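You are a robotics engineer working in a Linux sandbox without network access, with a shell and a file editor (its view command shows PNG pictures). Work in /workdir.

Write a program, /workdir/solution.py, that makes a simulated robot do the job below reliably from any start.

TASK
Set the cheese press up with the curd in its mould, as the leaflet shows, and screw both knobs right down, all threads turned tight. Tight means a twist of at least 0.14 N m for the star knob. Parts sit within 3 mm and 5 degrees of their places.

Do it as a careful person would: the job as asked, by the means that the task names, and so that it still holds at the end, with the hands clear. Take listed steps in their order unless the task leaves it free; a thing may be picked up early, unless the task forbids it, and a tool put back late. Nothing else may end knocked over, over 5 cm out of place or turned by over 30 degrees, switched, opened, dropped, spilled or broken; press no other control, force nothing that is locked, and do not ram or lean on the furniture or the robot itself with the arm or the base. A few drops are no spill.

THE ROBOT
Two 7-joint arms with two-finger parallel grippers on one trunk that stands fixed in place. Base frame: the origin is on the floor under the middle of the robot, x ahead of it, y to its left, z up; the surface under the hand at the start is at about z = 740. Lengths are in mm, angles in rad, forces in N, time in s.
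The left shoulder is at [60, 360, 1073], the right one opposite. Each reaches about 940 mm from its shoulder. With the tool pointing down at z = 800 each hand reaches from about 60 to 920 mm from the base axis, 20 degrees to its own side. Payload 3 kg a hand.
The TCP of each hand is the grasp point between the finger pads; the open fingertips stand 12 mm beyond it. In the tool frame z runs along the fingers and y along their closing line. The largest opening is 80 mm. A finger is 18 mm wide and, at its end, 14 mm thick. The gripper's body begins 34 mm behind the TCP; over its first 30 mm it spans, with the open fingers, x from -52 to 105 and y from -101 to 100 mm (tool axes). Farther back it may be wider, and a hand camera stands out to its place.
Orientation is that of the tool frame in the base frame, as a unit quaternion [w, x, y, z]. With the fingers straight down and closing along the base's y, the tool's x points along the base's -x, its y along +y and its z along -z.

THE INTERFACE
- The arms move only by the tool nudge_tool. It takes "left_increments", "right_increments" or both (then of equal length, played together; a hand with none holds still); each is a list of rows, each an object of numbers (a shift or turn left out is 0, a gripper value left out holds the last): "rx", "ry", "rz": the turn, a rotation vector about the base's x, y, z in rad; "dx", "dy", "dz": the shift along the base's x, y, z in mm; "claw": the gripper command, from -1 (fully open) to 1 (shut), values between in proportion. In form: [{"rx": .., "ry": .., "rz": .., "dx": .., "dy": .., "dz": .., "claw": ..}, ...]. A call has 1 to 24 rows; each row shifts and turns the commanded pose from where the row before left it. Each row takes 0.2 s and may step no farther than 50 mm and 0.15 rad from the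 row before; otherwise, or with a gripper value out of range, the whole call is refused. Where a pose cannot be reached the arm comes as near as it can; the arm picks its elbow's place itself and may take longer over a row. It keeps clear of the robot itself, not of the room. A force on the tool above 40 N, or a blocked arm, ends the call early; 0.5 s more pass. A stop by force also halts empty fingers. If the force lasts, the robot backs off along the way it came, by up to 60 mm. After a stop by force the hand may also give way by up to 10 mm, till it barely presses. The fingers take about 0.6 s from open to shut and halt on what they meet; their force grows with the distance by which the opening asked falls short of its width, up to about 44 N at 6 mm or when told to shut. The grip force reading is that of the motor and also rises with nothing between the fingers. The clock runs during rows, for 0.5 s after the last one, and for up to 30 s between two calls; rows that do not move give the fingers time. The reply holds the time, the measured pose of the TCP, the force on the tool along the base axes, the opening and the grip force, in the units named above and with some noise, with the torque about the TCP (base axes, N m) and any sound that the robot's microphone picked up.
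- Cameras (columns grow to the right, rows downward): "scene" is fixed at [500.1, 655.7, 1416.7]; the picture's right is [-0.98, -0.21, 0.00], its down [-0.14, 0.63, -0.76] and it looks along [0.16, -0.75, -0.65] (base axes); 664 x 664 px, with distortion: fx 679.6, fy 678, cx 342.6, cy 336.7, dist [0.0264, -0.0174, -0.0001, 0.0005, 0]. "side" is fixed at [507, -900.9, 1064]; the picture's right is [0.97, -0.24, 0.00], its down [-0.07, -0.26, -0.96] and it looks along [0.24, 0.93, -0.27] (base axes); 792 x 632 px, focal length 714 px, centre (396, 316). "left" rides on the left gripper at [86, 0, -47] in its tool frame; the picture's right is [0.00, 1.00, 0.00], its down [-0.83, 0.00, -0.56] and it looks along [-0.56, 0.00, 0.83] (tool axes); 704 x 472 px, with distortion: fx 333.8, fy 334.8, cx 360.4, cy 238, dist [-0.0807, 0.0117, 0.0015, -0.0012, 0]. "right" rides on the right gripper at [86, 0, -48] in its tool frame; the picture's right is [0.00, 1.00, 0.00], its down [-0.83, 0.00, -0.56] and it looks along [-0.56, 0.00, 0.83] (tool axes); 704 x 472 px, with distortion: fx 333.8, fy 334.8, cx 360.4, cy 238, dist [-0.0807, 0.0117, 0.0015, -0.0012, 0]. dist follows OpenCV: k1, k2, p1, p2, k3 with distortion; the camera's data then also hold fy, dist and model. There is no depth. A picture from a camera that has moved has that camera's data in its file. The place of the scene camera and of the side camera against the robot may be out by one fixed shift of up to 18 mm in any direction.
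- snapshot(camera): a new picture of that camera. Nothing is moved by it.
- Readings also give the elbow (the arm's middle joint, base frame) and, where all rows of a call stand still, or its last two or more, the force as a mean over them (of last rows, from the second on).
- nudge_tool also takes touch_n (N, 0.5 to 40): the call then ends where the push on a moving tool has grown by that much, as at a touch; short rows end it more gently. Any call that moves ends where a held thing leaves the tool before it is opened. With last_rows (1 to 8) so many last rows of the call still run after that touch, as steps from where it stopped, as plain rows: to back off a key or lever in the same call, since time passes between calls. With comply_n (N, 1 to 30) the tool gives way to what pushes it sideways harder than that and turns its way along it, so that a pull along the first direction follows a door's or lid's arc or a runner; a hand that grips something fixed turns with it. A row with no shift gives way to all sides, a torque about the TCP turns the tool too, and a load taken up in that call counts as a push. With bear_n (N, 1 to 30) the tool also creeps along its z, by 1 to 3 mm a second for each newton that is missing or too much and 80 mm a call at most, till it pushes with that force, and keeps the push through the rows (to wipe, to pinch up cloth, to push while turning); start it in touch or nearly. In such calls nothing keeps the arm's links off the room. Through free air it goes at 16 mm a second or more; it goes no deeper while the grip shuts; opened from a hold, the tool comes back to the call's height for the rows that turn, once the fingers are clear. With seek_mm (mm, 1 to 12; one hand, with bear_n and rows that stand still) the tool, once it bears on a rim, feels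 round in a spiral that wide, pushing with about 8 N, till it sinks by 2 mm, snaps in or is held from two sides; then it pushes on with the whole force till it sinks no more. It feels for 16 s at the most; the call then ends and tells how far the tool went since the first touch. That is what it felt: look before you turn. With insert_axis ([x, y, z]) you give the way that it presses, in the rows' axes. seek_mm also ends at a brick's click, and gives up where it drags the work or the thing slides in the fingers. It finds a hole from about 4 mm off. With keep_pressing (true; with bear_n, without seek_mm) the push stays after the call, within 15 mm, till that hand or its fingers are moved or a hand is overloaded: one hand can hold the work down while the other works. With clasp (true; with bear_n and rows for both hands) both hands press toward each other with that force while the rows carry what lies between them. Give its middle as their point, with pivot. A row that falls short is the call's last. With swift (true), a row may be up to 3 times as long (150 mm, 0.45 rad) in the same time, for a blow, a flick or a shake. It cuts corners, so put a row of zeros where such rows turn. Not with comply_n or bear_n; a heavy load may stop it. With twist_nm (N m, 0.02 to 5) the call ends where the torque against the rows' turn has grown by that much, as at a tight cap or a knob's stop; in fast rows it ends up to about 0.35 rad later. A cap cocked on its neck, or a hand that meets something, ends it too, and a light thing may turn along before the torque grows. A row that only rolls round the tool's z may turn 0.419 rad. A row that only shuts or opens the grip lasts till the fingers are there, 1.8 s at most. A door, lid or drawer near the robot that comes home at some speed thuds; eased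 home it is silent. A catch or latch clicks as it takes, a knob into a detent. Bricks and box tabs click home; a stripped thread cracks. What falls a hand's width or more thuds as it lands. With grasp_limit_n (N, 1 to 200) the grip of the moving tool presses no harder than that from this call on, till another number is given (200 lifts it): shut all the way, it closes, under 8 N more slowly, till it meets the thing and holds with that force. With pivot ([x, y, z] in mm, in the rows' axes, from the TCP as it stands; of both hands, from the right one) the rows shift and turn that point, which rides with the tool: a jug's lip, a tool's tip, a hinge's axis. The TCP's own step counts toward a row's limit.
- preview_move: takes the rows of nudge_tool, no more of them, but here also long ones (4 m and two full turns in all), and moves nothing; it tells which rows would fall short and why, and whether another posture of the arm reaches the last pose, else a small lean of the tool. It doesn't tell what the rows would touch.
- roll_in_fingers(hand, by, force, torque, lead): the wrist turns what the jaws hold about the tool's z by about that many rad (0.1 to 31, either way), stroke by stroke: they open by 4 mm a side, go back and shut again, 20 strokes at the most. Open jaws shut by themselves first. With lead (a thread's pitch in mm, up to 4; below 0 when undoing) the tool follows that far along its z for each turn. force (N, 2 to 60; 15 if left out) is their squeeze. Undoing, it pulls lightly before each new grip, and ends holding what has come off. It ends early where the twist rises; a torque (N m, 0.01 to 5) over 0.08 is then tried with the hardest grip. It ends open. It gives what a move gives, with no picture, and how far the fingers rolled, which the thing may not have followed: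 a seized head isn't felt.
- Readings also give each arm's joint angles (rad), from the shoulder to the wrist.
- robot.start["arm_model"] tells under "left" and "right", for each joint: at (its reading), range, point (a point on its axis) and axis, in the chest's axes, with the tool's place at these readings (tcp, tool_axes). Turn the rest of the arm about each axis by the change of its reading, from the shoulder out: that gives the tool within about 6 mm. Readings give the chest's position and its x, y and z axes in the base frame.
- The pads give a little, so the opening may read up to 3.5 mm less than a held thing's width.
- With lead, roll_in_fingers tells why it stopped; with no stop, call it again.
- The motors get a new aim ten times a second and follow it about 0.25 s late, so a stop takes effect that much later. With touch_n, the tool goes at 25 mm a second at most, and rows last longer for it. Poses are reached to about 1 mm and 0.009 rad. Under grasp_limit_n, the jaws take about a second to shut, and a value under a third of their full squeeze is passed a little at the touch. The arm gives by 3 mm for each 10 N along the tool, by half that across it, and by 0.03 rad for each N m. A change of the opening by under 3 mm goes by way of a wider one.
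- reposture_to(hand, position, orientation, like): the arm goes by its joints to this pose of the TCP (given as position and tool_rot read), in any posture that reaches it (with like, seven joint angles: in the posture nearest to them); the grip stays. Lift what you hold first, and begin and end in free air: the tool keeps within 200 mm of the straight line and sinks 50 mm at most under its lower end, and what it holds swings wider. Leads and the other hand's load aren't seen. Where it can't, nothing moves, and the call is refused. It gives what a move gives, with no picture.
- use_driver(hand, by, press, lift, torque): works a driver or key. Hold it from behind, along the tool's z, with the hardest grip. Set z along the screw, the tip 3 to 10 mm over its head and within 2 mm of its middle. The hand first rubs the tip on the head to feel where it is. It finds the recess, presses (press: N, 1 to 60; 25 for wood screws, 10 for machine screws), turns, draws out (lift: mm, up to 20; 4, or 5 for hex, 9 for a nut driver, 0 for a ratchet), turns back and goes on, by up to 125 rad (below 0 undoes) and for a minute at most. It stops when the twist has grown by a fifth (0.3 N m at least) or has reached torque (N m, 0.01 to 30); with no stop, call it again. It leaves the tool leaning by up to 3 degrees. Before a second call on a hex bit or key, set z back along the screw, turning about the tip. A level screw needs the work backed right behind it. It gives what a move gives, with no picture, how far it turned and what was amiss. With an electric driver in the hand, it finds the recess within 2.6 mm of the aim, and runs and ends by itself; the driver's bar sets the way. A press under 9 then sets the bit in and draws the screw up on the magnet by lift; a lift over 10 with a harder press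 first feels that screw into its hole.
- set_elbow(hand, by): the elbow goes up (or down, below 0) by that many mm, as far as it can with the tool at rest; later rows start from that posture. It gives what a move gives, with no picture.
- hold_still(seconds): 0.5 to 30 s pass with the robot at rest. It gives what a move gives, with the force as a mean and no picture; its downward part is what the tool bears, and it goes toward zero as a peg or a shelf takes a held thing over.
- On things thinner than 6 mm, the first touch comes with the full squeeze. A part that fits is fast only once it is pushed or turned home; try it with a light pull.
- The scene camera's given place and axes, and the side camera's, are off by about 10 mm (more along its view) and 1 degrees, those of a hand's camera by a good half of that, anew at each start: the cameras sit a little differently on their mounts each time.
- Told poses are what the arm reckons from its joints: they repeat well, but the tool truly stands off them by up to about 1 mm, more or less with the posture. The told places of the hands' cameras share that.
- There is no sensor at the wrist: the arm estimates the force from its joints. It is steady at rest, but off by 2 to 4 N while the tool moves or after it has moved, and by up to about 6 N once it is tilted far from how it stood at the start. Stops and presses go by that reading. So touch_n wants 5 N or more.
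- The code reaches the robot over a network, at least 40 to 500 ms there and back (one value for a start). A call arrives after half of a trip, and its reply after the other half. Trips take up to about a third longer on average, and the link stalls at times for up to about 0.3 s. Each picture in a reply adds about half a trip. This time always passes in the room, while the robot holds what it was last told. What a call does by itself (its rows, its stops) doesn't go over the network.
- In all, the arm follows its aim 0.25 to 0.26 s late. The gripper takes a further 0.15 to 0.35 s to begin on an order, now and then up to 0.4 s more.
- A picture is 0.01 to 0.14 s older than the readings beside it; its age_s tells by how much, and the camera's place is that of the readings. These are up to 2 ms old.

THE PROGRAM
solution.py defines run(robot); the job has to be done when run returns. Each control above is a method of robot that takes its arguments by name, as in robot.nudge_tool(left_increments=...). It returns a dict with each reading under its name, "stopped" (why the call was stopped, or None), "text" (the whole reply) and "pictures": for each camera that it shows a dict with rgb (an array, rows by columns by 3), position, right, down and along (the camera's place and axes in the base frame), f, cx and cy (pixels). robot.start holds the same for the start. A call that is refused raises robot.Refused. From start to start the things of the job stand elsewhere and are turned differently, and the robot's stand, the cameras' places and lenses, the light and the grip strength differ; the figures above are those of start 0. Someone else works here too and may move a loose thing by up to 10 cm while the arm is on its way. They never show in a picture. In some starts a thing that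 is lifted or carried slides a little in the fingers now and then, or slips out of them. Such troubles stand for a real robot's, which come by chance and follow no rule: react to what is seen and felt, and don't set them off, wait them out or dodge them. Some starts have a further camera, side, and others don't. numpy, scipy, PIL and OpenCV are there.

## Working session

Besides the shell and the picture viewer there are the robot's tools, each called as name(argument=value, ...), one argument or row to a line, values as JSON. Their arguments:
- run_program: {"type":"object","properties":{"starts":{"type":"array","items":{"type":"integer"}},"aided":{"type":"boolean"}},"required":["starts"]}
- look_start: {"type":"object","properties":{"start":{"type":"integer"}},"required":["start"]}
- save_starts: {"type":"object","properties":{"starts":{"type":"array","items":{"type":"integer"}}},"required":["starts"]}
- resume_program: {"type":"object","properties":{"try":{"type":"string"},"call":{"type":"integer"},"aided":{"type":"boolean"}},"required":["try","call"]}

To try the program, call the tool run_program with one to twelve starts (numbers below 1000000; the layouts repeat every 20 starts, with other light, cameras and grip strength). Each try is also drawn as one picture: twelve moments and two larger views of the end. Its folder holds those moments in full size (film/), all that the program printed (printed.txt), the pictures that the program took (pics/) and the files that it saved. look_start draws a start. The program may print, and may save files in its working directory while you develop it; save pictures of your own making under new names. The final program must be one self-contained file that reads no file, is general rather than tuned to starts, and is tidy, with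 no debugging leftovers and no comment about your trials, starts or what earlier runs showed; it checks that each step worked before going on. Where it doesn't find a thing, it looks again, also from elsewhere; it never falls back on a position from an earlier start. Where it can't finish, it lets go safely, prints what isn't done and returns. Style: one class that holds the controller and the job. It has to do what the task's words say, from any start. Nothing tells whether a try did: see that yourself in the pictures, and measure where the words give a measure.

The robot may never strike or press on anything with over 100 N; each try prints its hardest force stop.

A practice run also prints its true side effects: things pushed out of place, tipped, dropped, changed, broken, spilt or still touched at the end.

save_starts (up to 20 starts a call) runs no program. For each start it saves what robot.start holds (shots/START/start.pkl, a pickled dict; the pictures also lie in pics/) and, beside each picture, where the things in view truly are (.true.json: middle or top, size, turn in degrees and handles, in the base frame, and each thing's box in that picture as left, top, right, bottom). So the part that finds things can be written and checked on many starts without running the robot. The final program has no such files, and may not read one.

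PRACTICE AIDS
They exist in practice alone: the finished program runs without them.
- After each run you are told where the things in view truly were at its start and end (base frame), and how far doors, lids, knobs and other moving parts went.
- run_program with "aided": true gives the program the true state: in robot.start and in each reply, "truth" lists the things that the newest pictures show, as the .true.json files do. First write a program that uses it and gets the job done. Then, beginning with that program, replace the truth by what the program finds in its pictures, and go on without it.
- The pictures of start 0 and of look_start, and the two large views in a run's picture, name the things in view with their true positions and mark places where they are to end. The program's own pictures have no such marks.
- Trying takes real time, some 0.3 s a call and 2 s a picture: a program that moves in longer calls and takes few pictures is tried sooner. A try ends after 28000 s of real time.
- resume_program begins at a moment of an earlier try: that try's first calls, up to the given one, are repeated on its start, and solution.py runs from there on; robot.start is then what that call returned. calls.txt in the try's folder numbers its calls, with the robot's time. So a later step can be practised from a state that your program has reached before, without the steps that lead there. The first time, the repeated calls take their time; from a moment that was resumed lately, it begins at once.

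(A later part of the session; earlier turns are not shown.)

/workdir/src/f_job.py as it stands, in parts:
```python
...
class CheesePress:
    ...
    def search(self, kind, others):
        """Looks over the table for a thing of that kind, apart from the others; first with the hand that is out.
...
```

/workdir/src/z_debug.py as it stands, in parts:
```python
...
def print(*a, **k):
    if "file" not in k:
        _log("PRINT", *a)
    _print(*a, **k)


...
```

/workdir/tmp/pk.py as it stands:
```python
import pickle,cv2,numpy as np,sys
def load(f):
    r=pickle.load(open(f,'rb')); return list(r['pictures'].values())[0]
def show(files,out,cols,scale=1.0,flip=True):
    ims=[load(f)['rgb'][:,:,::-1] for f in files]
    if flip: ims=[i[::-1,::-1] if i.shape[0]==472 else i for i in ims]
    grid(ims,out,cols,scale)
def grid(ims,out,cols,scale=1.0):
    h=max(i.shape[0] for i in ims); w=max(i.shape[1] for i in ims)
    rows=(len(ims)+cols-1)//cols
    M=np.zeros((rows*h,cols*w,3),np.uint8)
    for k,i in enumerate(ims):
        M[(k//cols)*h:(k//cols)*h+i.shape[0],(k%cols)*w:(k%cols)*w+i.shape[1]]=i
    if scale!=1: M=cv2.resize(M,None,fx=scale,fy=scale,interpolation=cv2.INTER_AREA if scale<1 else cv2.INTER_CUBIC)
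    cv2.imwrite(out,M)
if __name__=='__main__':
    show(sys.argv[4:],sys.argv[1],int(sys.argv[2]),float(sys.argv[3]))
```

```bash
cd /workdir; grep -v "settle\|sure\|fit_" runs/018_start91/log.txt | cut -c1-200 | head -90
```

```text
[0] == ('tray', 0) held=False t=0.0 cpu=0
[37]     base [785.1 -83.7 741. ] h97.3 t0.2 0.61 0.67
[37]     square board [749.6 194.4 739.8] h0.0 t0.1 0.53 0.58
[37]     peg board [ 749.5 -365.3  738.9] h-90.0 t0.2 0.84 0.63
[37]     leaflet [920.5 -83.4 742. ] h0.1 t57.3 0.73 0.58
[37]     tray [894.9 283.6 747.2] h73.7 t5.1 0.64 0.56
[37]     mould [842.8 116.6 747.7] h0.0 t0.2 0.58 0.72
[37]     curd [675.7 275.6 748.3] h-0.0 t0.1 0.49 0.61
[37]     follower [610.9 155.9 746.2] h0.0 t11.2 0.60 0.67
[37]     pusher [ 618.1 -177.7  740.2] h0.0 t0.0 0.69 0.40
[37]     oak bar [ 670.  -526.4  739.2] h-3.4 t0.2 0.68 0.38
[37]     spring [ 671.6 -232.5  739.9] h-0.0 t0.2 0.74 0.42
[37]     spring [ 858.7 -227.6  739.5] h0.0 t0.2 0.73 0.40
[37]     red bar [ 785.  -365.4  747.3] h-89.9 t0.3 0.84 0.46
[37]     collar [ 925.4 -346.5  739.3] h-0.0 t0.2 0.76 0.21
[37]     collar [ 819.5 -492.3  739.4] h0.0 t0.1 0.66 0.22
[37]     knob [ 642.8 -374.2  747.3] h-5.1 t0.0 0.69 0.34
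[37]     knob [ 565.5 -288.9  740. ] h20.3 t0.0 0.67 0.33
[37]     left [ 4.23  0.16 -3.73][-0.8 -0.9  0.3]
[37]     right [-0.59  1.27  3.32][0.5 0.5 0.2]
[37] == ('tray', 0) held=False t=56.3 cpu=44
[37]   gather
[37]     plan_clearing spring right [ 690.  -440.   747.7] h0.0 t0.0
[41]   reposture right [-0.08  1.01  0.43  1.08 -0.54  0.94 -2.56] -> [ 0.16  0.96  0.03  1.1  -0.12  0.88 -2.72] want [ 0.18  0.96  0.    1.11 -0.1   0.88 -2.74] dt 1.8 [-0.08  0.57 -0.02]
[50]     shut w 15.2 g 38.8
[53] == ('tray', 0) held=True t=116.1 cpu=48
[54]   put_aside
[57]   short right [0.55 0.04 2.07][0.2 0.  0.3] goal [ 688.35 -439.74  859.83] stretch [591.48] roll [0.04] q [0.325, 0.709, -0.538, 1.667, 0.391, 1.1, -0.19]
[58]   reposture right [ 0.33  0.71 -0.54  1.67  0.39  1.1  -0.19] -> [-0.12  0.63 -0.01  1.68  0.01  1.05  0.04] want [-0.13  0.63  0.    1.68  0.01  1.04  0.04] dt 2.0 [ 0.45  0.24 -0.03]
[62]     let go [-342.2  139.6    7. ] h82.6 t0.4 F [-1.1, -0.3, 1.4]
[64] == ('tray', 0) held=False t=143.8 cpu=49
[64]     plan_move tray left cost 8.7 lean 20 open 17 spot [610. -20. 740.] h90.0 t0.0
[76] PRINT Setback: the tray is not where it was
[76] == ('tray', 0) held=False t=171.6 cpu=56
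[76]   search tray
[94]     detect_anyhow tray n4 [960.1 211.8 741. ] h74.6 t0.2 0.72 0.59; [665.9 606.4 762.7] h-133.3 t0.1 0.28 0.46
[102]     detect_anyhow tray n2 [959.7 212.6 741.9] h74.5 t0.3 0.75 0.62; [846.1 605.8 739.3] h122.2 t0.2 0.39 0.53
[102]     confirm tray [959.7 212.6 741.9] h74.5 t0.3 0.75 0.62
[102] == ('tray', 0) held=False t=228.3 cpu=78
[102]     plan_move tray left cost inf lean -20 open 17 spot None
[102]     plan_tow None
[102]     plan_clearing mould left [690.  180.  747.7] h0.0 t0.0
[105]   short left [ 0.1  -1.33 -2.01][0.1 0.2 0.1] goal [843.6  116.43 944.11] stretch [657.77] roll [-2.94] q [0.051, 0.862, 0.365, 1.279, -0.496, 0.667, -2.744]
[106]   reposture left [ 0.05  0.86  0.36  1.28 -0.5   0.67 -2.74] -> [ 0.32  0.82 -0.02  1.3  -0.07  0.61 -2.96] want [ 0.31  0.82  0.    1.3  -0.09  0.61 -2.94] dt 1.6 [-0.2   0.17 -0.51]
[115]     shut w 63.5 g 39.4
[118] == ('tray', 0) held=True t=290.5 cpu=104
[119]   put_aside
[121] == ('tray', 0) held=True t=301.4 cpu=104
[122]     let go [221.3   5.8 111.9] h3.3 t21.5 F [-3.1, -0.5, 0.6]
[123] PRINT Setback: the mould is not where it was
[123] == ('tray', 0) held=False t=304.5 cpu=104
[123]     plan_move tray left cost inf lean -20 open 17 spot None
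[123]     plan_tow None
[123]     plan_clearing spring right [ 650.  -320.   747.7] h0.0 t0.0
[126]   reposture left [ 0.35 -0.28 -0.72  2.38 -0.22  0.98 -0.22] -> [-0.39 -0.21 -0.01  2.39 -0.    0.96 -0.39] want [-0.4  -0.21  0.    2.39  0.    0.96 -0.4 ] dt 2.3 [-0.3 -0.1 -0.1]
[137]     shut w 15.0 g 39.5
[140] == ('tray', 0) held=True t=362.3 cpu=131
[141]   put_aside
[147]     let go [-216.9  165.1    7. ] h-107.2 t0.3 F [-1.4, 0.8, -2.0]
[149] == ('tray', 0) held=False t=381.2 cpu=133
[149]     plan_move tray left cost inf lean -20 open 17 spot None
[149]     plan_tow None
[149]     plan_clearing pusher right [ 570. -360.  740.] h0.0 t0.0
[160]     shut w 35.2 g 38.9
[163] == ('tray', 0) held=True t=425.4 cpu=158
[164]   put_aside
[170]     let go [-247.4  248.    -1.3] h-117.6 t0.3 F [-1.1, -0.6, -1.6]
[172] == ('tray', 0) held=False t=442.9 cpu=159
[172]     plan_move tray left cost inf lean -20 open 17 spot None
[172]     plan_tow None
[172]     plan_clearing None
[172] PRINT Setback: the tray is not where it was
[172] == ('tray', 0) held=False t=442.9 cpu=172
[172]   search tray
[189]     detect_anyhow tray n4 [959.2 211.5 741.2] h75.2 t0.1 0.64 0.61; [749.9 -21.  761.7] h139.4 t0.1 0.14 0.56
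[200]     detect_anyhow tray n2 [959.9 212.5 742.1] h74.5 t0.4 0.73 0.62; [757.1  38.4 757.6] h120.7 t8.3 0.39 0.75
[200]     confirm tray [959.9 212.5 742.1] h74.5 t0.4 0.73 0.62
[200] == ('tray', 0) held=False t=506.3 cpu=181
[200]     plan_move tray left cost inf lean -20 open 17 spot None
[200]     plan_tow None
[200]     plan_clearing None
[200] PRINT Setback: the tray is not where it was
[200] == ('tray', 0) held=False t=506.3 cpu=194
[200]   search tray
[217]     detect_anyhow tray n4 [959.6 212.1 741.1] h74.5 t0.1 0.74 0.58; [938.4 217.2 762.2] h73.4 t0.6 0.35 0.51
[225]     detect_anyhow tray n2 [960.1 212.7 741.8] h74.3 t0.1 0.75 0.62; [758.3  41.6 760.2] h6.0 t9.5 0.40 0.78
[225]     confirm tray [960.1 212.7 741.8] h74.3 t0.1 0.75 0.62
[225] == ('tray', 0) held=False t=567.1 cpu=205
[225]     plan_move tray left cost inf lean -20 open 17 spot None
[225]     plan_tow None
```

```bash
cd /workdir; awk '/^\[225\] == /{f=1} f{print; n++} n>50{exit}' runs/018_start83/log.txt | cut -c1-200
```

```text
[225] == ('curd', 0) held=False t=451.2 cpu=97
[225]     plan_move curd right cost 2.5 lean -0 open 74 spot None
[231]     settle curd n1 [618.3 -56.8 740.3] h-0.0 t0.0 0.69 0.41
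[231]     fit_standing curd n1 0.69 [0. 0. 0.][-0. -0. -0.]
[234]     settle curd n2 [618.3 -56.7 740.1] h-0.0 t0.0 0.67 0.39
[234]     fit_standing curd n1 0.65 [-0.  0. -0.][-0. -0. -0.]
[237]     shut w 42.8 g 6.4
[240]     fit_held curd 0.67 [-0.15 -0.07  0.53][-0.2  0.4 -0. ]
[240] == ('curd', 0) held=True t=481.1 cpu=98
[241]   insert
[245]     fit_held curd 0.64 [-0.07 -0.04  0.12][ 0.1  0.  -0. ]
[245]     fit_standing base n1 0.74 [0.03 0.05 0.05][-0.  0. -0.]
[245]     fit_standing mould n1 0.62 [0.02 0.05 0.03][-0.1  0.1  0. ]
[248]     fit_held curd 0.68 [0.13 0.02 0.02][-0.   0.1  0. ]
[248]     fit_standing base n2 0.71 [-0.1  -0.16 -0.03][-0.1  0.   0. ]
[248]     fit_standing mould n2 0.66 [-0.04 -0.05  0.01][0. 0. 0.]
[251]     let go [ 0.1  1.3 67.1] h109.8 t0.4 F [0.8, -1.8, -1.9]
[252]   check_seated
[255]     fit_standing base n1 0.74 [ 0.08 -0.03  0.01][ 0. -0.  0.]
[255]     fit_standing curd n1 0.58 [ 1.29 -1.07  1.37][-0.3 -1.4 -0. ]
[255]     fit_standing curd n1 0.79 [ 4.74  3.36 -3.14][ 1.7 -0.9  0. ]
[255]     fit_standing curd n1 0.64 [ 2.15  1.6  -5.52][ 2.8  0.8 -0. ]
[255]     fit_standing curd n1 0.51 [-2.7  -0.96 -1.48][ 5.8  3.1 -0. ]
[255]     fit_standing curd n1 0.60 [-2.77 -3.33  7.74][ 0.1  0.2 -0. ]
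[255]     fit_standing curd n1 0.60 [-2.79 -3.36  2.84][ 0.1  0.2 -0. ]
[255]     fit_standing curd n1 0.60 [-2.79 -3.35 -2.08][ 0.1  0.2 -0. ]
[255]     fit_standing curd n1 0.40 [-2.94 -2.51 -4.3 ][-1.  -3.6 -0. ]
[255]     fit_standing curd n1 0.30 [-2.92 -2.41  1.93][0.3 1.7 0. ]
[255]     fit_standing curd n1 0.33 [-3.08  0.04 -2.59][-4.2 -0.3 -0. ]
[255]     fit_standing curd n1 0.31 [ 1.44  0.84 -1.54][-3.4 -0.4  0. ]
[255]     fit_standing curd n1 0.29 [ 0.53 -1.19  0.85][ 0.2 -1.8  0. ]
[255]     fit_standing curd n1 0.30 [-0.57  0.67 -2.81][-1.5  1.6  0. ]
[255]     fit_standing curd n1 0.29 [-0.77 -2.17  1.75][-1.   0.1  0. ]
[255]     fit_standing curd n1 0.35 [-1.28 -2.58 -2.95][-2.7  1.1  0. ]
[258]     fit_standing base n2 0.77 [-0.01 -0.03 -0.03][-0.  0.  0.]
[258]     fit_standing curd n2 0.55 [ 0.79 -1.67  1.98][-0.9 -1.2 -0. ]
[258]     fit_standing curd n2 0.68 [ 4.75  3.34 -3.05][ 2.2 -1.3  0. ]
[258]     fit_standing curd n2 0.56 [ 1.92 -2.36 -2.92][-1.6 -2.9  0. ]
[258]     fit_standing curd n2 0.48 [-1.42 -0.56 -0.65][ 2.9  1.7 -0. ]
[258]     fit_standing curd n2 0.48 [-1.09 -1.17  8.24][ 2.3 -1.5 -0. ]
[258]     fit_standing curd n2 0.48 [-1.08 -1.09  3.24][ 2.3 -1.5 -0. ]
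[258]     fit_standing curd n2 0.48 [-1.09 -1.17 -1.58][ 2.3 -1.5 -0. ]
[258]     fit_standing curd n2 0.48 [-1.11 -1.25 -6.4 ][ 2.2 -1.5 -0. ]
[258]     fit_standing curd n2 0.28 [-1.01  2.67  2.93][ 0.2  2.3 -0. ]
[258]     fit_standing curd n2 0.28 [-2.05 -0.22  0.27][-0.5  2.3 -0. ]
[258]     fit_standing curd n2 0.28 [-0.85 -0.76 -5.25][-3.3 -0.1 -0. ]
[258]     fit_standing curd n2 0.29 [-0.44  2.4   3.29][0.9 1.2 0. ]
[258]     fit_standing curd n2 0.30 [-0.8   1.2   0.81][-0.9  1.8  0. ]
[258]     fit_standing curd n2 0.34 [-1.32 -2.24  1.57][-2.4  1.4  0. ]
[258]     fit_standing curd n2 0.36 [-1.53 -2.32 -2.71][-1.7  1.4  0. ]
[258] PRINT Setback: the curd is not down on its seat
```

```bash
cd /workdir; cat src/b_models.py; sed -n 1,220p src/c_vision.py
```

```text
# ---------------------------------------------------------------- solid models

def circle(radius, z, x=0.0, y=0.0, gap=2.0):
    """Points and tangents along a level circle."""
    angles = np.linspace(0, 2 * math.pi, max(10, int(2 * math.pi * radius / gap)), endpoint=False)
    cos, sin = np.cos(angles), np.sin(angles)
    return np.c_[x + radius * cos, y + radius * sin, z + 0 * cos, -sin, cos, 0 * cos]


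def line(a, b, gap=2.0):
    """Points and tangents along a straight edge."""
    a, b = np.array(a, float), np.array(b, float)
    count = max(2, int(np.linalg.norm(b - a) / gap))
    share = (np.arange(count)[:, None] + 0.5) / count
    return np.c_[a + share * (b - a), np.tile(unit(b - a), (count, 1))]


def rectangle(half_x, half_y, z, gap):
    corners = [(half_x, half_y, z), (-half_x, half_y, z), (-half_x, -half_y, z), (half_x, -half_y, z)]
    return np.vstack([line(corners[k - 1], corners[k], gap) for k in range(4)])


def block_edges(half_x, half_y, low, high, gap):
    posts = [line((x, y, low), (x, y, high), gap) for x in (-half_x, half_x) for y in (-half_y, half_y)]
    return np.vstack([rectangle(half_x, half_y, low, gap), rectangle(half_x, half_y, high, gap)] + posts)


def steps(low, high, gap):
    return np.linspace(low, high, max(2, math.ceil(abs(high - low) / gap) + 1))


def box_skin(low, high, gap):
    """Points all over the faces of a box."""
    spans = [steps(a, b, gap) for a, b in zip(low, high)]
    faces = [np.meshgrid(*[span[[0, -1]] if k == axis else span for k, span in enumerate(spans)]) for axis in range(3)]
    return np.vstack([np.stack(face, -1).reshape(-1, 3) for face in faces])


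def tube_skin(x, y, bore, outer, low, high, gap):
    """Points all over the ends and the outer wall of a tube."""
    rings = [(r, z) for r in steps(bore, outer, gap) for z in (low, high)] + [(outer, z) for z in steps(low, high, gap)]
    return np.vstack([circle(r, z, x, y, gap)[:, :3] for r, z in rings])


def model(edges, tubes=(), boxes=(), walls=(), wire=None, **facts):
    """tubes: x, y, bore radius, outer radius, low z, high z. boxes: low corner, high corner.
    walls: x, y, radius, low z, high z of the round walls whose outline shows against the ground.
    wire: points and tangents along the middle of a spring's wire."""
    skin = [tube_skin(*tube, 1.5) for tube in tubes] + [box_skin(*box, 1.8) for box in boxes]
    return Record(edges=np.vstack(edges), tubes=np.array(tubes, float).reshape(-1, 6), walls=list(walls), wire=wire,
                  boxes=np.array(boxes, float).reshape(-1, 2, 3), skin=np.vstack(skin or [np.zeros((0, 3))]), **facts)


def star(radius, z):
    angles = np.linspace(0, 2 * math.pi, 60, endpoint=False)
    reach = radius + 1.45 * np.cos(6 * angles)
    points = np.c_[reach * np.cos(angles), reach * np.sin(angles), z + 0 * angles]
    return np.c_[points, unit(np.roll(points, -1, 0) - np.roll(points, 1, 0))]


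def coil(radius, heights):
    """A spring's wire, by its heights after 0, 1, 6 and 7 turns."""
    turns = np.linspace(0, 7, 182)
    points = np.c_[radius * np.cos(2 * math.pi * turns), radius * np.sin(2 * math.pi * turns),
                   np.interp(turns, (0, 1, 6, 7), heights)]
    return model([np.zeros((0, 6))], wire=np.c_[points, unit(np.gradient(points, axis=0))])


def six_around(radius):
    return [(radius * math.cos(k * math.pi / 3), radius * math.sin(k * math.pi / 3)) for k in range(6)]


def beside_spout(edges):
    return edges[(edges[:, 1] > 0) | (np.abs(edges[:, 0]) > 12)]


def bar_model(half_x, half_y, height):
    return model([block_edges(half_x, half_y, 0, height, 4.0)]
                 + [circle(4.9, z, x, gap=1.3) for x in RODS for z in (0, height)],
                 boxes=[((-half_x, -half_y, 0), (half_x, half_y, height))], height=height, radius=100.0)


def board_model(half_x, half_y, pegs=()):
    """The pegs are too faint to tell which way round a board lies, so they count at both sides."""
    return model([rectangle(half_x, half_y, 7.7, 8.0)], [(k * x, k * y, 0, 3.6, 8, 20) for x, y in pegs for k in (-1, 1)],
                 [((-half_x, -half_y, 0), (half_x, half_y, 7.7))], height=8.0, radius=175.0)


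WIRE = 1.55
RODS, ROD_TOP, DECK = (-80.0, 80.0), 205.5, 22.5
BASE_PINS = [(-15, -55), (15, -55), (-39.7, 39.7), (39.7, 39.7)]
SPOUT = [line((x, -53, 10), (x, -72, 10)) for x in (-11, -8, 8, 11)] + [line((-10.5, -74, 3), (10.5, -74, 3))]
TRAY_TUBES = [(0, 0, 48.9, 52, 0, 17.1), (0, 0, 0, 52, 0, 3)] + [(x, y, 0, r, 0, z) for x, y in six_around(35.5)
                                                                 for r, z in ((2.7, 8), (1.4, 9.5))]
TRAY_MARKS = model(SPOUT + [circle(2.7, z, x, y, 1.5) for x, y in six_around(35.5) for z in (3, 8)], TRAY_TUBES,
                   walls=[(x, y, 2.7, 3, 8) for x, y in six_around(35.5)])
COIL = coil(6.3, (1.55, 3.75, 26.25, 28.45))

# Each origin is the middle of the underside. The tray's spout and the base's close pins lie along -y.
SHAPES = {
    "base": model(
        [rectangle(109.8, 67.2, 22.2, 6.0)] + [circle(2.9, DECK, x, y) for x, y in BASE_PINS]
        + [circle(r, z, x) for x in RODS for r, z in ((3.0, 205.3), (3.9, 179.7), (7.8, 25.2))],
        [(x, 0, 0, r, DECK, z) for x in RODS for r, z in ((3.9, 203.8), (3.0, 205.3), (7.8, 25.2))]
        + [(x, y, 0, 2.9, DECK, 30.5) for x, y in BASE_PINS], [((-109.8, -67.2, 0), (109.8, 67.2, 22.2))],
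        [(x, 0, 3.9, low, high) for x in RODS for low, high in ((30, 179), (181, 203))],
        height=DECK, radius=130.0),
    "rod top": model([circle(3.0, 205.3, gap=0.8), circle(3.9, 203.8, gap=0.8), circle(3.9, 179.7, gap=1.0)],
                     [(0, 0, 0, 3.9, 150, 203.8), (0, 0, 0, 3.0, 150, 205.3)],
                     walls=[(0, 0, 3.9, 181, 203), (0, 0, 3.9, 160, 179)], height=ROD_TOP, radius=4.0),
    "tray": model(
        [beside_spout(circle(r, z, gap=gap)) for r, z, gap in ((52, 17.1, 3), (48.9, 17.1, 3), (52, 0, 6), (48.9, 3, 8))]
        + SPOUT + [circle(2.7, 8, x, y)[::2] for x, y in six_around(35.5)], TRAY_TUBES,
        [((-11, -74, 0), (11, -50, 3)), ((-11, -72, 0), (-8, -50, 10)), ((8, -72, 0), (11, -50, 10))],
        [(0, 0, 52, 0, 17)], height=17.1, radius=75.0),
    "mould": model([circle(r, z) for r in (32, 29.3) for z in (0, 64)], [(0, 0, 29.3, 32, 0, 64)],
                   walls=[(0, 0, 32, 0, 64)], height=64.0, radius=32.0),
    "curd": model([circle(24, 48), circle(27.1, 45), circle(27.1, 2.8)],
                  [(0, 0, 0, 27.1, 2.8, 45), (0, 0, 0, 24, 0, 48)], walls=[(0, 0, 27.1, 3, 45)], height=48.0, radius=27.0),
    "follower": model([circle(28, 7.4), circle(28, 1), circle(6.7, 27.6), circle(7.9, 26), circle(7.9, 7.4)],
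                      [(0, 0, 0, 28, 0.9, 7.4), (0, 0, 0, 7.9, 0, 26), (0, 0, 0, 6.7, 0, 27.6)],
                      walls=[(0, 0, 28, 1, 7.4), (0, 0, 7.9, 8, 26)], height=27.6, radius=28.0),
    "pusher": model([circle(r, z, gap=1.5) for r, z in ((17.8, 35), (8.5, 34.3), (17.8, 0), (8.5, 0.7))],
                    [(0, 0, 8.5, 17.8, 0.7, 34.3), (0, 0, 9.3, 17.8, 0, 35)], walls=[(0, 0, 17.8, 0, 35)],
                    height=35.0, radius=18.0),
    "oak bar": bar_model(97.7, 20.0, 17.7),
    "spring": model([circle(r, z, gap=1.3) for r, z in ((7.8, 28), (4.8, 28), (7.8, 2), (4.8, 2))],
                    [(0, 0, 4.8, 7.8, 2, 28)], walls=[(0, 0, 7.8, 2, 28)], height=30.0, radius=8.0),
    "red bar": bar_model(95.9, 11.9, 11.7),
    "collar": model([circle(r, z, gap=1.0) for r, low in ((11, 0), (5.5, 0), (4.5, 1.1)) for z in (low, 9 - low)],
                    [(0, 0, 4.5, 11, 1.1, 7.9), (0, 0, 5.5, 11, 0, 9)], walls=[(0, 0, 11, 0, 9)],
                    height=9.0, radius=11.0),
    "knob": model([star(15, 18.8), star(16.5, 17.2), star(16.5, 7.2)]
                  + [circle(r, z, gap=1.3) for r, z in ((7.55, 18.8), (4.25, 18), (8.7, 0))],
                  [(0, 0, 5.2, 15, 7.2, 18.4), (0, 0, 4.25, 8.7, 0, 18)]
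                  + [(x, y, 0, 5, 7.2, 17.2) for x, y in six_around(12.9)],
                  walls=[(0, 0, 8.7, 0, 7)], height=18.8, radius=18.0),
    "square board": board_model(124.8, 124.8),
    "peg board": board_model(114.9, 129.8, [(-80, -30), (-25, -30)]),
    "leaflet": model([line((0, -218, 0), (0, 218, 0), 8.0)] + [line((0, y, 0), (200, y, 0), 8.0) for y in (-218, 218)],
                     boxes=[((0, -218, -3), (320, 218, 0))], height=0.0, radius=220.0),
}


def pad_marks(opening):
    """The edges of the dark finger pads, in the tool's frame."""
    marks = [((8.75, 9.2, -4.5), (8.75, 9.2, 7.5)), ((7.75, 8.26, -5.66), (-7.75, 8.26, -5.66)),
             ((-8.75, 1, -5.66), (-8.75, 7.5, -5.66)), ((6.34, 1, 11.24), (6.34, 8.5, 11.24)),
             ((-8.75, -0.13, -4.5), (-8.75, -0.13, 0))]
    return model([line(*[(x, side * (opening / 2 + y), z) for x, y, z in mark], gap=1.0)
                  for side in (-1, 1) for mark in marks])


def fingers(opening):
    """The two fingers as boxes in the tool's frame."""
    boxes = []
    for side, (half, inner, outer, back, front) in itertools.product((-1, 1), (
            (8.8, 0, 14, -5.7, 9.5), (6.8, 0, 14, 9.5, 12.2), (9.5, 8, 21, -14, -5.7), (10.5, 13, 27, -34, -14))):
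        near, far = sorted((side * (opening / 2 + inner), side * (opening / 2 + outer)))
        boxes.append(((-half, near, back), (half, far, front)))
    return Record(tubes=np.zeros((0, 6)), boxes=np.array(boxes), wire=None)


# ---------------------------------------------------------------- fitting models to pictures

CAMERA_MOUNT = shift(86, 0, -47.5) @ turn(-0.5973 * Y) @ turn(math.pi / 2 * Z)
OPPONENT = np.array([[1 / 3, 1 / 3, 1 / 3], [0.9, -0.9, 0.0], [0.35, 0.35, -0.7]], np.float32)


def make_view(hand, picture, position, opening):
    """A picture in brightness and two colour channels, with the pose of the tool that took it."""
    axes = np.array([picture["right"], picture["down"], picture["along"]], float).T
    tool = shift(*position)
    tool[:3, :3] = Rotation.from_matrix(axes @ CAMERA_MOUNT[:3, :3].T).as_matrix()
    image = cv2.transform(np.asarray(picture["rgb"], np.float32), OPPONENT)
    image[..., 1:] = cv2.GaussianBlur(image[..., 1:], (0, 0), 0.7)
    return Record(hand=hand, tool=tool, opening=opening, image=image, camera=tool @ CAMERA_MOUNT, load=[],
                  focus=np.array([picture["f"], picture.get("fy", picture["f"])]),
                  centre=np.array([picture["cx"], picture["cy"]]),
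                  dist=np.array(picture.get("dist", np.zeros(5)), float))


def project(view, points):
    """Pixels of points given in the camera's frame."""
    depth = np.maximum(points[..., 2], 1.0)
    x, y = np.clip(points[..., 0] / depth, -2, 2), np.clip(points[..., 1] / depth, -2, 2)
    k1, k2, p1, p2, k3 = view.dist
    r2 = x * x + y * y
    radial = 1 + r2 * (k1 + r2 * (k2 + r2 * k3))
    return np.stack([x * radial + 2 * p1 * x * y + p2 * (r2 + 2 * x * x),
                     y * radial + 2 * p2 * x * y + p1 * (r2 + 2 * y * y)], -1) * view.focus + view.centre


def in_picture(view, pixels, margin=4):
    rows, columns = view.image.shape[:2]
    return ((pixels[..., 0] > margin) & (pixels[..., 0] < columns - 1 - margin)
            & (pixels[..., 1] > margin) & (pixels[..., 1] < rows - 1 - margin))


def sample(view, pixels):
    return cv2.remap(view.image, pixels.astype(np.float32), None, cv2.INTER_LINEAR, borderMode=cv2.BORDER_REPLICATE)


def hidden(shape, points, eye, grown=-0.15):
    """Which points the shape hides from the eye; all three are in the shape's frame."""
    ray = eye - points
    length = np.linalg.norm(ray, axis=1)
    ray = ray / length[:, None]
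    ray[np.abs(ray) < 1e-9] = 1e-9
    blocked = np.zeros(len(points), bool)
    for low, high in shape.boxes:
        a, b = (low - grown - points) / ray, (high + grown - points) / ray
        blocked |= np.minimum(np.maximum(a, b).min(1), length) > np.maximum(np.minimum(a, b).max(1), 0) + 0.2
    flat = np.maximum((ray[:, :2] ** 2).sum(1), 1e-12)
    for x, y, bore, outer, low, high in shape.tubes:
        offset = points[:, :2] - (x, y)
        middle = -(offset * ray[:, :2]).sum(1) / flat
        miss = (offset ** 2).sum(1) - middle ** 2 * flat
        half = np.sqrt(np.maximum((outer + grown) ** 2 - miss, 0) / flat)
        a, b = (low - grown - points[:, 2]) / ray[:, 2], (high + grown - points[:, 2]) / ray[:, 2]
        enter = np.maximum(np.maximum(np.minimum(a, b), middle - half), 0)
        leave = np.minimum(np.minimum(np.maximum(a, b), middle + half), length)
        inside = leave - enter
        if bore > 0:
            half = np.sqrt(np.maximum((bore - grown) ** 2 - miss, 0) / flat)
            inside -= np.maximum(np.minimum(leave, middle + half) - np.maximum(enter, middle - half), 0)
        blocked |= inside > 0.2
    if shape.wire is not None:
        middles = shape.wire[:, :3]
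        ahead = ray @ middles.T - (ray * points).sum(1, keepdims=True)
        apart = (points ** 2).sum(1, keepdims=True) - 2 * points @ middles.T + (middles ** 2).sum(1)
        blocked |= ((ahead > 0) & (apart - ahead ** 2 < (WIRE + grown) ** 2)).any(1)
    return blocked


def edges_from(shape, eye):
    """The shape's sharp edges and the outlines of its round walls, as they stand for this eye."""
    found = [shape.edges]
    if shape.wire is not None:
        across = WIRE * unit(np.cross(shape.wire[:, 3:], eye - shape.wire[:, :3]))
        found += [shape.wire + np.c_[side * across, 0 * across] for side in (-1, 1)]
    for x, y, radius, low, high in shape.walls:
        bearing = math.atan2(eye[1] - y, eye[0] - x)
        spread = math.acos(min(1.0, radius / max(math.hypot(eye[0] - x, eye[1] - y), 1e-6)))
        for angle in (bearing - spread, bearing + spread) if spread > 0.3 else ():
            foot = (x + radius * math.cos(angle), y + radius * math.sin(angle))
            found.append(line((*foot, low), (*foot, high), max(1.0, (high - low) / 20)))
    return np.vstack(found)


def trace(view, shape, pose, blockers, reach):
    """Looks across each visible edge of the shape for edges in the picture, up to reach pixels off.
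    pose is the shape's, and blockers are (shape, pose) pairs, all in the camera's frame."""
    eye = inverse(pose)[:3, 3]
    edges = edges_from(shape, eye)
    edges = edges[~hidden(shape, edges[:, :3], eye)]
    points = carry(pose, edges[:, :3])
    pixels = project(view, points)
    along = project(view, points + 0.1 * edges[:, 3:] @ pose[:3, :3].T) - pixels
    scale = np.linalg.norm(along, axis=1) * points[:, 2] / (0.1 * view.focus[0])
    keep = in_picture(view, pixels) & (points[:, 2] > 20) & (scale > 0.3)
    for other, where in blockers:
        back = inverse(where)
        keep &= ~hidden(other, carry(back, points), back[:3, 3], 0.4)
    if keep.sum() < 6:
        return None
    pixels, along = pixels[keep], unit(along[keep])
    normals = along[:, ::-1] * (1, -1)
    offsets = np.arange(-reach - 1, reach + 1.01, 0.5)
    grid = pixels[:, None] + offsets[:, None] * normals[:, None]
    profile = sum(sample(view, grid + side * along[:, None]) for side in (-0.9, 0.0, 0.9)) / 3
    slope = np.linalg.norm(profile[:, 3:] - profile[:, :-3], axis=2) / 1.5
    contrast = slope / (0.5 * (profile[:, 3:, 0] + profile[:, :-3, 0]) + 30)
    left, middle, right = slope[:, :-2], slope[:, 1:-1], slope[:, 2:]
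    nearby = cv2.dilate(slope, np.ones((1, 11), np.uint8))[:, 1:-1]
    strength = contrast[:, 1:-1] ** 2
    strength = strength / (strength + 0.03 ** 2) * ((middle > left) & (middle >= right) & (middle > 0.35 * nearby))
    places = offsets[2:-3] + 0.25 + 0.25 * (right - left) / np.maximum(2 * middle - left - right, 1e-6)
    best = np.argsort(-strength, axis=1)[:, :6]
    return Record(points=edges[keep, :3], pixels=pixels, normals=normals, reach=reach,
                  places=np.take_along_axis(places, best, 1), strength=np.take_along_axis(strength, best, 1))


def linearise(sights, change, reach):
    """Traces every sight, and gives how far each edge point moves across its edge for each parameter."""
    traces = []
    for sight in sights:
        pose = sight.pose(change)
        found = trace(sight.view, sight.shape, pose, sight.blockers, reach)
        if found is None:
            continue
        found.rates = np.zeros((len(found.points), len(change)))
        for k in sight.depends:
            moved = carry(sight.pose(change + 1e-4 * np.eye(len(change))[k]), found.points)
            found.rates[:, k] = ((project(sight.view, moved) - found.pixels) * found.normals).sum(1) / 1e-4
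        traces.append(found)
    if not traces:
        return None
    joined = {key: np.vstack([getattr(t, key) for t in traces]) for key in ("rates", "places", "strength")}
    weights = np.concatenate([np.full(len(t.points), min(1.0, 40 / len(t.points))) for t in traces])
    return Record(weights=weights, **joined)


def agreement(traced, step, width):
    """For each edge point and picture edge near it, how well they meet after a step of the parameters."""
    misses = (traced.rates @ step)[:, None] - traced.places
    return misses, traced.strength * np.exp(-0.5 * (misses / width) ** 2)


def search(sights, change, spread, reach):
    """A random search for the parameters that lay most edge points on picture edges."""
    draws = np.random.default_rng(0).standard_normal((5, 700, len(change)))
    for scale, width in ((1.0, 1.6), (0.4, 1.2)):
        traced = linearise(sights, change, reach)
        if traced is None:
            break
        offsets = np.arange(-reach, reach + 0.01, 0.5)
        table = (traced.strength[:, :, None] * np.exp(-0.5 * ((offsets - traced.places[:, :, None]) / width) ** 2))
        table = np.pad(table.max(1) - 0.5 * table.max(1).mean(1, keepdims=True), ((0, 0), (1, 1)))
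        seeds, rows = np.zeros((1, len(change))), np.arange(len(table))
        for draw, narrowing in zip(draws, (0.7, 0.35, 0.2, 0.1, 0.05)):
            steps = np.vstack([seeds, np.resize(seeds, draw.shape) + draw * spread * scale * narrowing])
            cells = np.clip(np.rint(2 * (steps @ traced.rates.T + reach) + 1), 0, table.shape[1] - 1).astype(int)
            score = table[rows, cells].mean(1) - 0.004 * (((change + steps) / spread) ** 2).sum(1)
            seeds = steps[np.argsort(-score)[:max(1, int(60 * narrowing))]]
        change = change + seeds[0]
    return change


def fit(sights, spread, reach=0, change=None):
    """Fits parameters, each known to about its spread, so that the models' edges meet the pictures'.
    Gives them and the share of the visible edge points that then lie on an edge."""
    spread = np.maximum(np.array(spread, float), 1e-6)
    change = np.zeros(len(spread)) if change is None else change
    if reach:
        change = search(sights, change, spread, reach)
    for widths in ((2.0, 1.5, 1.2, 1.0), (1.0, 0.8, 0.7, 0.6), (0.6, 0.6, 0.6)):
        traced = linearise(sights, change, 5)
        if traced is None:
            return change, 0.0
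        step = np.zeros(len(spread))
        for width in widths:
            misses, meets = agreement(traced, step, width)
            shares = meets / (meets.sum(1, keepdims=True) + 0.15) * (traced.weights / (0.6 * width) ** 2)[:, None]
            normal = traced.rates.T @ (traced.rates * shares.sum(1, keepdims=True)) + np.diag(spread ** -2.0)
            step -= np.linalg.solve(normal, traced.rates.T @ (shares * misses).sum(1) + (change + step) / spread ** 2)
        change = change + step
    return change, float(agreement(traced, step, 0.8)[1].max(1).sum() / (len(traced.places) + 3))


def fit_widely(sights, spread, tries, enough, reach=12):
    """Fits from several starting points, until one gives a good enough share. Gives the best."""
    seeds = np.random.default_rng(1).uniform(-1.8, 1.8, (tries, len(spread))) * spread
    best = None
    for seed in seeds * np.minimum(1, np.arange(tries) / 4)[:, None]:
        found = fit(sights, spread, reach, seed)
        if best is None or found[1] > best[1] + 0.02:
            best = found
        if best[1] >= enough:
            break
    return best


def pad_sight(view, mount, first=0):
    """The finger pads in a view; six parameters from the first on move the camera on its mount."""
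    return Record(view=view, shape=pad_marks(view.opening), blockers=[], depends=range(first, first + 6),
                  pose=lambda change: inverse(nudged(mount, change[first:first + 6])))


def mount_from_pads(views):
    """How a camera sits on its hand, by where it sees the finger pads."""
    sights, found = [pad_sight(view, CAMERA_MOUNT) for view in views], []
    for size, tries in ((5, 60), (9, 300), (15, 1200)):
        spread = np.array([size, 0.7 * size, size, 0.007, 0.007, 0.007])
        found.append(fit(sights, spread, 0, fit_widely(sights[::2], spread, tries, 0.85, 16)[0]))
        if found[-1][1] > 0.8:
            break
    return nudged(CAMERA_MOUNT, max(found, key=lambda entry: entry[1])[0])
```

```bash
cd /workdir; export OMP_NUM_THREADS=1; python3 tmp/rv.py 018_start83 255r 255 258r 258
```

```text
(no output)
```

View /workdir/tmp/m1.png

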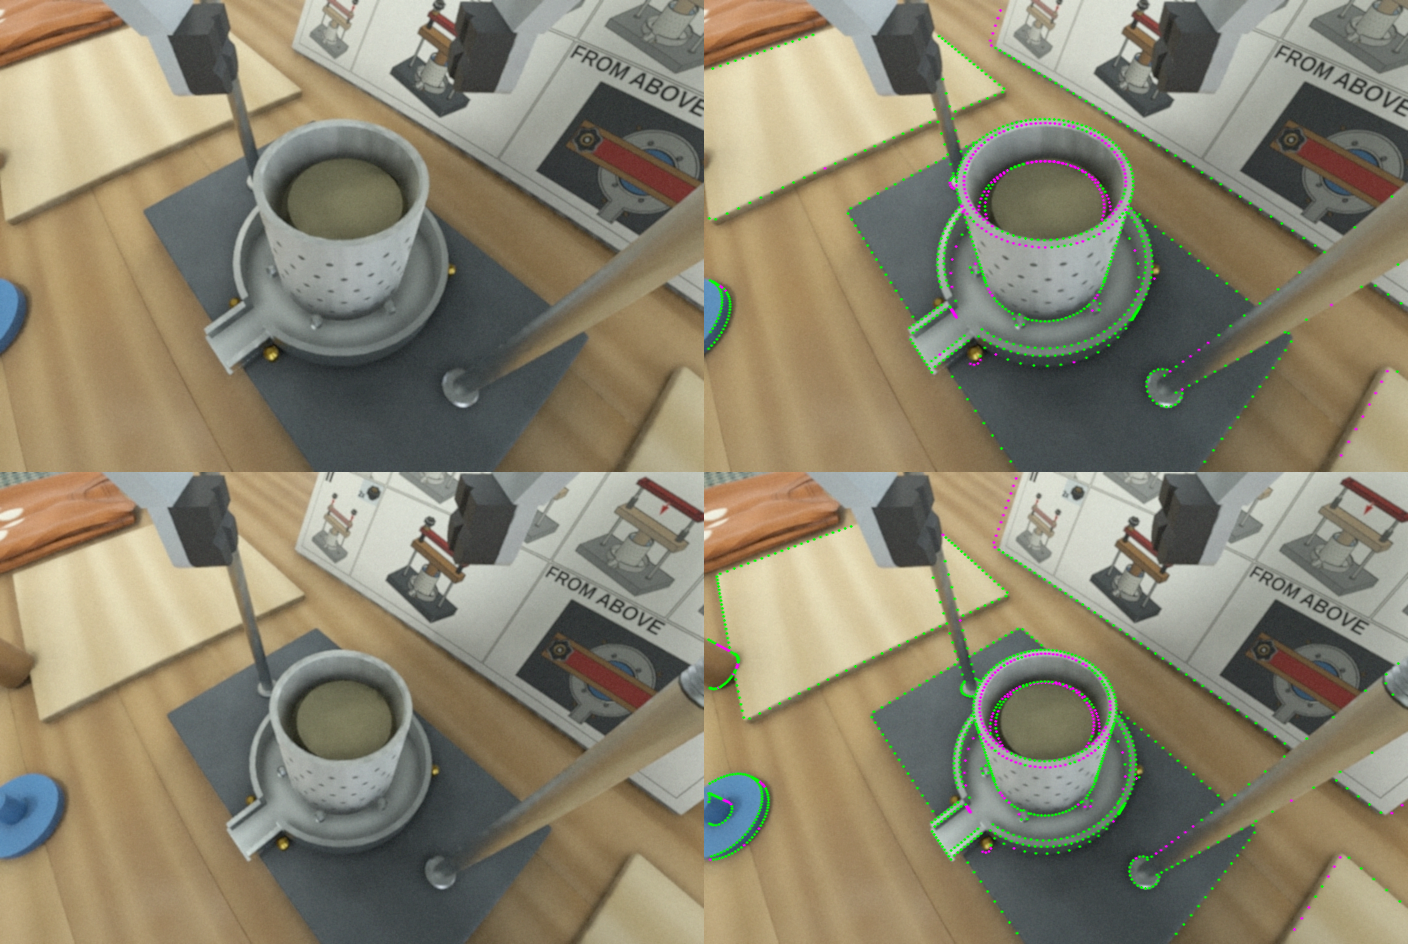

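```bash
cd /workdir; python3 - <<'E'
import glob,re
import numpy as np
for f in sorted(glob.glob('runs/01[0148]_start*/log.txt')):
    L=open(f).read().split('\n'); out=[]; last={}
    slip=False
    for l in L:
        m=re.match(r"\[\d+\]\s+(tray|mould|curd|follower|pusher|oak bar|spring|red bar|collar|knob) \[([^\]]*)\]",l)
        if m: last.setdefault(m.group(1),[]).append([round(float(x)) for x in m.group(2).split()][:2])
        if 'left the tool' in l and '!' in l: slip=True
        m=re.search(r"Setback: the (.*) is not where it was",l)
        if m:
            out.append((l.split()[0],m.group(1),'slip' if slip else 'moved?',last.get(m.group(1)))); slip=False
        m=re.search(r"(?:confirm|sure) (\D+) \[([^\]]*)\].*(True)$",l)
        if m and out and len(out[-1])==4 and m.group(1)==out[-1][1]: out[-1]+=([round(float(x)) for x in m.group(2).split()][:2],)
    print(f.split('/')[1],[o for o in out if o[2]!='slip'][:4])
E
```

```text
010_start22 []
010_start24 []
010_start26 []
010_start39 []
011_start40 [('[49]', 'tray', 'moved?', [[811, 290]], [757, 271]), ('[637]', 'knob', 'moved?', [[570, -176], [613, -275]], [610, -275])]
011_start41 [('[174]', 'pusher', 'moved?', [[689, -112]], [688, -111])]
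011_start43 []
011_start46 [('[110]', 'mould', 'moved?', [[860, 100]], [561, 153])]
011_start47 []
011_start49 []
014_start61 [('[236]', 'pusher', 'moved?', [[690, -111]], [689, -111]), ('[263]', 'pusher', 'moved?', [[690, -111]], [689, -110]), ('[287]', 'pusher', 'moved?', [[690, -111]], [689, -111])]
014_start62 []
014_start64 []
014_start66 [('[145]', 'curd', 'moved?', [[683, 297]], [712, 223])]
014_start68 [('[333]', 'oak bar', 'moved?', [[889, -316]], [890, -316]), ('[359]', 'oak bar', 'moved?', [[889, -316]], [889, -316]), ('[385]', 'oak bar', 'moved?', [[889, -316]], [889, -316]), ('[411]', 'oak bar', 'moved?', [[889, -316]], [889, -316])]
014_start71 [('[837]', 'knob', 'moved?', [[566, -288], [643, -374]], [638, -386])]
014_start72 []
014_start74 [('[459]', 'collar', 'moved?', [[877, 59], [665, -275]], [665, -274])]
014_start76 []
014_start77 [('[241]', 'curd', 'moved?', [[575, 270]], [578, 270]), ('[586]', 'collar', 'moved?', [[625, -193], [788, -182]], [788, -182]), ('[735]', 'collar', 'moved?', [[625, -193], [788, -182]], [625, -193]), ('[771]', 'collar', 'moved?', [[625, -193], [788, -182]], [625, -193])]
014_start78 []
014_start79 [('[205]', 'pusher', 'moved?', [[590, 62]], [591, 62]), ('[229]', 'pusher', 'moved?', [[590, 62]], [590, 62]), ('[256]', 'pusher', 'moved?', [[590, 62]], [591, 62]), ('[280]', 'pusher', 'moved?', [[590, 62]], [590, 62])]
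018_start80 [('[190]', 'follower', 'moved?', [[568, 176]], [550, 251])]
018_start83 [('[199]', 'curd', 'moved?', [[568, 304]], [618, -57]), ('[267]', 'curd', 'moved?', [[568, 304]], [789, -86])]
018_start85 []
018_start87 []
018_start88 []
018_start90 []
018_start91 [('[76]', 'tray', 'moved?', [[895, 284]], [960, 212]), ('[172]', 'tray', 'moved?', [[895, 284]], [959, 212]), ('[200]', 'tray', 'moved?', [[895, 284]], [960, 212]), ('[225]', 'tray', 'moved?', [[895, 284]], [960, 212])]
018_start93 []
018_start94 [('[237]', 'pusher', 'moved?', [[615, 142]], [552, 453])]
018_start95 []
018_start97 []
018_start99 []
```

```bash
cd /workdir; cat tmp/sim.py; cat tmp/dev.py; cat tmp/lay.py; cat tmp/rand.py
```

```text
from plan1 import *
class Sim(CheesePress):
    def __init__(s,O,bare):
        super().__init__(Record(start={},Refused=KeyError)); s.things=list(O); s.bare=bare; s.base=[t for t in O if t.kind=='base'][0]; s.out=[]; s.stuck=False
    def take(s,part,plan):
        g=inverse(part.pose)@plan.tool
        s.out.append(f"{part.kind[:3]}:{plan.hand[0].upper()}{plan.cost:.0f}"+(f"@{plan.spot[0,3]:.0f},{plan.spot[1,3]:.0f}" if plan.spot is not None else ''))
        if plan.spot is not None: part.pose=plan.spot; return
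        k,x=STEPS[len(s.fitted)]; part.pose=s.seat(k,x); s.fitted.append(part)
    def screw_down(s,knob,x): s.tightened.append(knob)
    def drag(s,bar,plan):
        s.out.append(f"DRAG{plan.path[-1][:2,3].round()}"); bar.pose=resting(bar.kind,RESTS[bar.kind][0],plan.path[-1]@bar.pose,s.things,(0,0))
    def tow(s,plan):
        s.shift_press(plan.path[-1]@s.base.pose); s.out.append(f"TOW>{s.base.pose[:2,3].round()}{heading(s.base.pose)/DEG:.0f}")
    def forget(s,part):
        s.out.append('STUCK-'+part.kind); s.stuck=True; s.legs[9,9]=999
    def clear_away(s): pass
def sim(O,bare):
    import io
    s=Sim(O,bare)
    with contextlib.redirect_stdout(io.StringIO()): s.run()
    return len(s.tightened)==2,' '.join(o for o in s.out if '@' in o or ':' not in o or int(o.split(':')[1][1:])>9)
if __name__=='__main__':
  for s in [int(a) for a in sys.argv[1:]]:
    t0=time.time(); ok,o=sim(*world(s)); print(s,'OK' if ok else 'BAD','%.0fs'%(time.time()-t0),o,flush=True)
import sys,glob,pickle,os
sys.path.insert(0,'/workdir/tmp')
from pk import grid
for _f in sorted(glob.glob('/workdir/src/[a-y]_*.py')): exec(compile(open(_f).read(),_f,'exec'))
np.set_printoptions(suppress=True,precision=3,linewidth=200)
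if 'CAMERA_MOUNT' not in globals():
    CAMERA_MOUNT=shift(86,0,-47.5); CAMERA_MOUNT[:3,:3]=Rotation.from_matrix(np.array([[0,1,0],[-0.8269,0,-0.5624],[-0.5624,0,0.8269]]).T).as_matrix()
def loadv(f):
    r=pickle.load(open(f,'rb')); h,p=list(r['pictures'].items())[0]; st=r['read']
    v=make_view(h,p,st[h+'_position'],st[h+'_grip_width']); v.rgb=p['rgb']; v.f=f; v.told=np.array(p['position']); return v
def overlay(v,items,size=360,pad=12,box=None,gamma=0.75,raw=False):
    U=[]
    for shape,pose,bl in items:
        t=trace(v,shape,pose,bl,3)
        if t is not None:
            ok=(t.strength*np.exp(-0.5*(t.places/0.8)**2)).max(1); U.append(np.c_[t.pixels,ok])
    U=np.vstack(U) if U else np.array([[352,236,0.]])
    if box is None:
        lo=U[:,:2].min(0)-pad; hi=U[:,:2].max(0)+pad; c=(lo+hi)/2; s=(hi-lo).max()
    else: c=np.array(box[:2],float); s=box[2]
    k=size/s; A=np.array([[-k,0,size/2+k*c[0]],[0,-k,size/2+k*c[1]]])
    im=cv2.warpAffine((255*(v.rgb[:,:,::-1]/255.)**gamma).astype(np.uint8),A,(size,size),flags=cv2.INTER_CUBIC)
    if not raw:
      for x,y,o in U:
        q=A@[x,y,1]; cv2.circle(im,(int(q[0]*16),int(q[1]*16)),14,(0,255,0) if o>0.4 else (255,0,255),-1,cv2.LINE_AA,4)
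    return im
def truth(s):
    import json
    th={}
    for c in ['left','right','scene','side']:
        for t in json.load(open(f'/workdir/shots/{s%20}/pics/000_{c}.true.json'))['things']:
            if 'size' in t: th[(t['name'],tuple(t['centre']))]=t
    return list(th.values())
import json,glob,pickle,numpy as np,collections
by=collections.defaultdict(list)
for s in range(20):
    th={}
    for c in ['left','right','scene','side']:
        try: d=json.load(open(f'shots/{s}/pics/000_{c}.true.json'))
        except Exception as e: continue
        for t in d['things']:
            if 'size' not in t: print(s,c,t); continue
            th[(t['name'],tuple(t['centre']))]=t
    st=pickle.load(open(f'shots/{s}/start.pkl','rb'))
    print('START',s,st['left_position'],st['right_position'],list(st['pictures'].keys()), len(th))
    for k in sorted(th):
        t=th[k]; by[t['name']].append((s,t))
for n,l in by.items():
    print(n, set(tuple(t['size']) for s,t in l))
    print('   '+' | '.join(f"{s}:{int(t['centre'][0])},{int(t['centre'][1])},{int(t['centre'][2])} y{int(t['yaw'])}"+(f" T{t['tilt']}" if t['tilt'] else '') for s,t in l))
from sim import *
SH={5:-100,3:-50,6:-50,11:-50,18:-100,7:100,13:100,14:200,15:100,8:50,10:50,19:50}
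POOL=collections.defaultdict(list)
for s in range(20):
    for k,T,t in tposes(s):
        if k in PARTS or k=='base': POOL[k].append((T[0,3],T[1,3]-SH.get(s,0),heading(T)))
def rworld(seed):
    r=np.random.default_rng(seed); sh=SH.get(int(r.integers(20)),0)
    O=[Record(kind='peg board',pose=shift(750,-315+sh,740)@turn(-Z*math.pi/2)),Record(kind='square board',pose=shift(750,245+sh,740))]
    O.append(Record(kind='leaflet',pose=shift(919,-30+sh,741)@RESTS['leaflet'][0].pose))
    def draw(k):
        x,y,h=POOL[k][r.integers(len(POOL[k]))]
        if k=='red bar' and abs(x-785)<3: return shift(785,-315+sh,740)@turn(-Z*math.pi/2)
        if r.random()<0.4 or k not in('base','oak bar','red bar'): h=r.uniform(-math.pi,math.pi)
        return shift(max(552,x+r.normal()*18),y+sh+r.normal()*30,740)@turn(h*Z)
    while True:
        T=draw('base'); c=map_cells(carry(T,footprint('base')))
        if relief(O).maps[2][c].max()<741 and carry(T,footprint('base'))[:,0].min()>515: break
    O.insert(0,Record(kind='base',pose=T)); G=list(O)
    for k in ['red bar','oak bar','tray','mould','curd','follower','pusher','spring','spring','collar','collar','knob','knob']:
        m=relief([t for t in O if 'board' not in t.kind]).maps[4]
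        for _ in range(500):
            T=draw(k); P=carry(T,footprint(k))
            if m[map_cells(P)].max()<741 and P[:,0].min()>525 and np.abs(P[:,1]-sh).max()<610 and min(np.linalg.norm((T[:3,3]-S)[:2]) for S in SHOULDERS.values())<890:
                T=resting(k,RESTS[k][0],T,G,(0,0))
                if T[2,2]>0.93: break
        O.append(Record(kind=k,pose=T))
    bare=np.ones(MAP_SIZE,bool); bare[:520-380]=0; bare[:805-380,800+405+sh:]=0; bare[:,:800-620+sh]=0; bare[:,800+620+sh:]=0; bare[1040-380:]=0
    return O,bare.ravel()
if __name__=='__main__':
  for s in range(int(sys.argv[1]),int(sys.argv[2])):
    t0=time.time()
    try: ok,o=sim(*rworld(s))
    except Exception as e:
        import traceback; ok,o=False,traceback.format_exc()[-600:]
    print(s,'OK ' if ok else 'BAD','%.0fs'%(time.time()-t0),o,flush=True)
```

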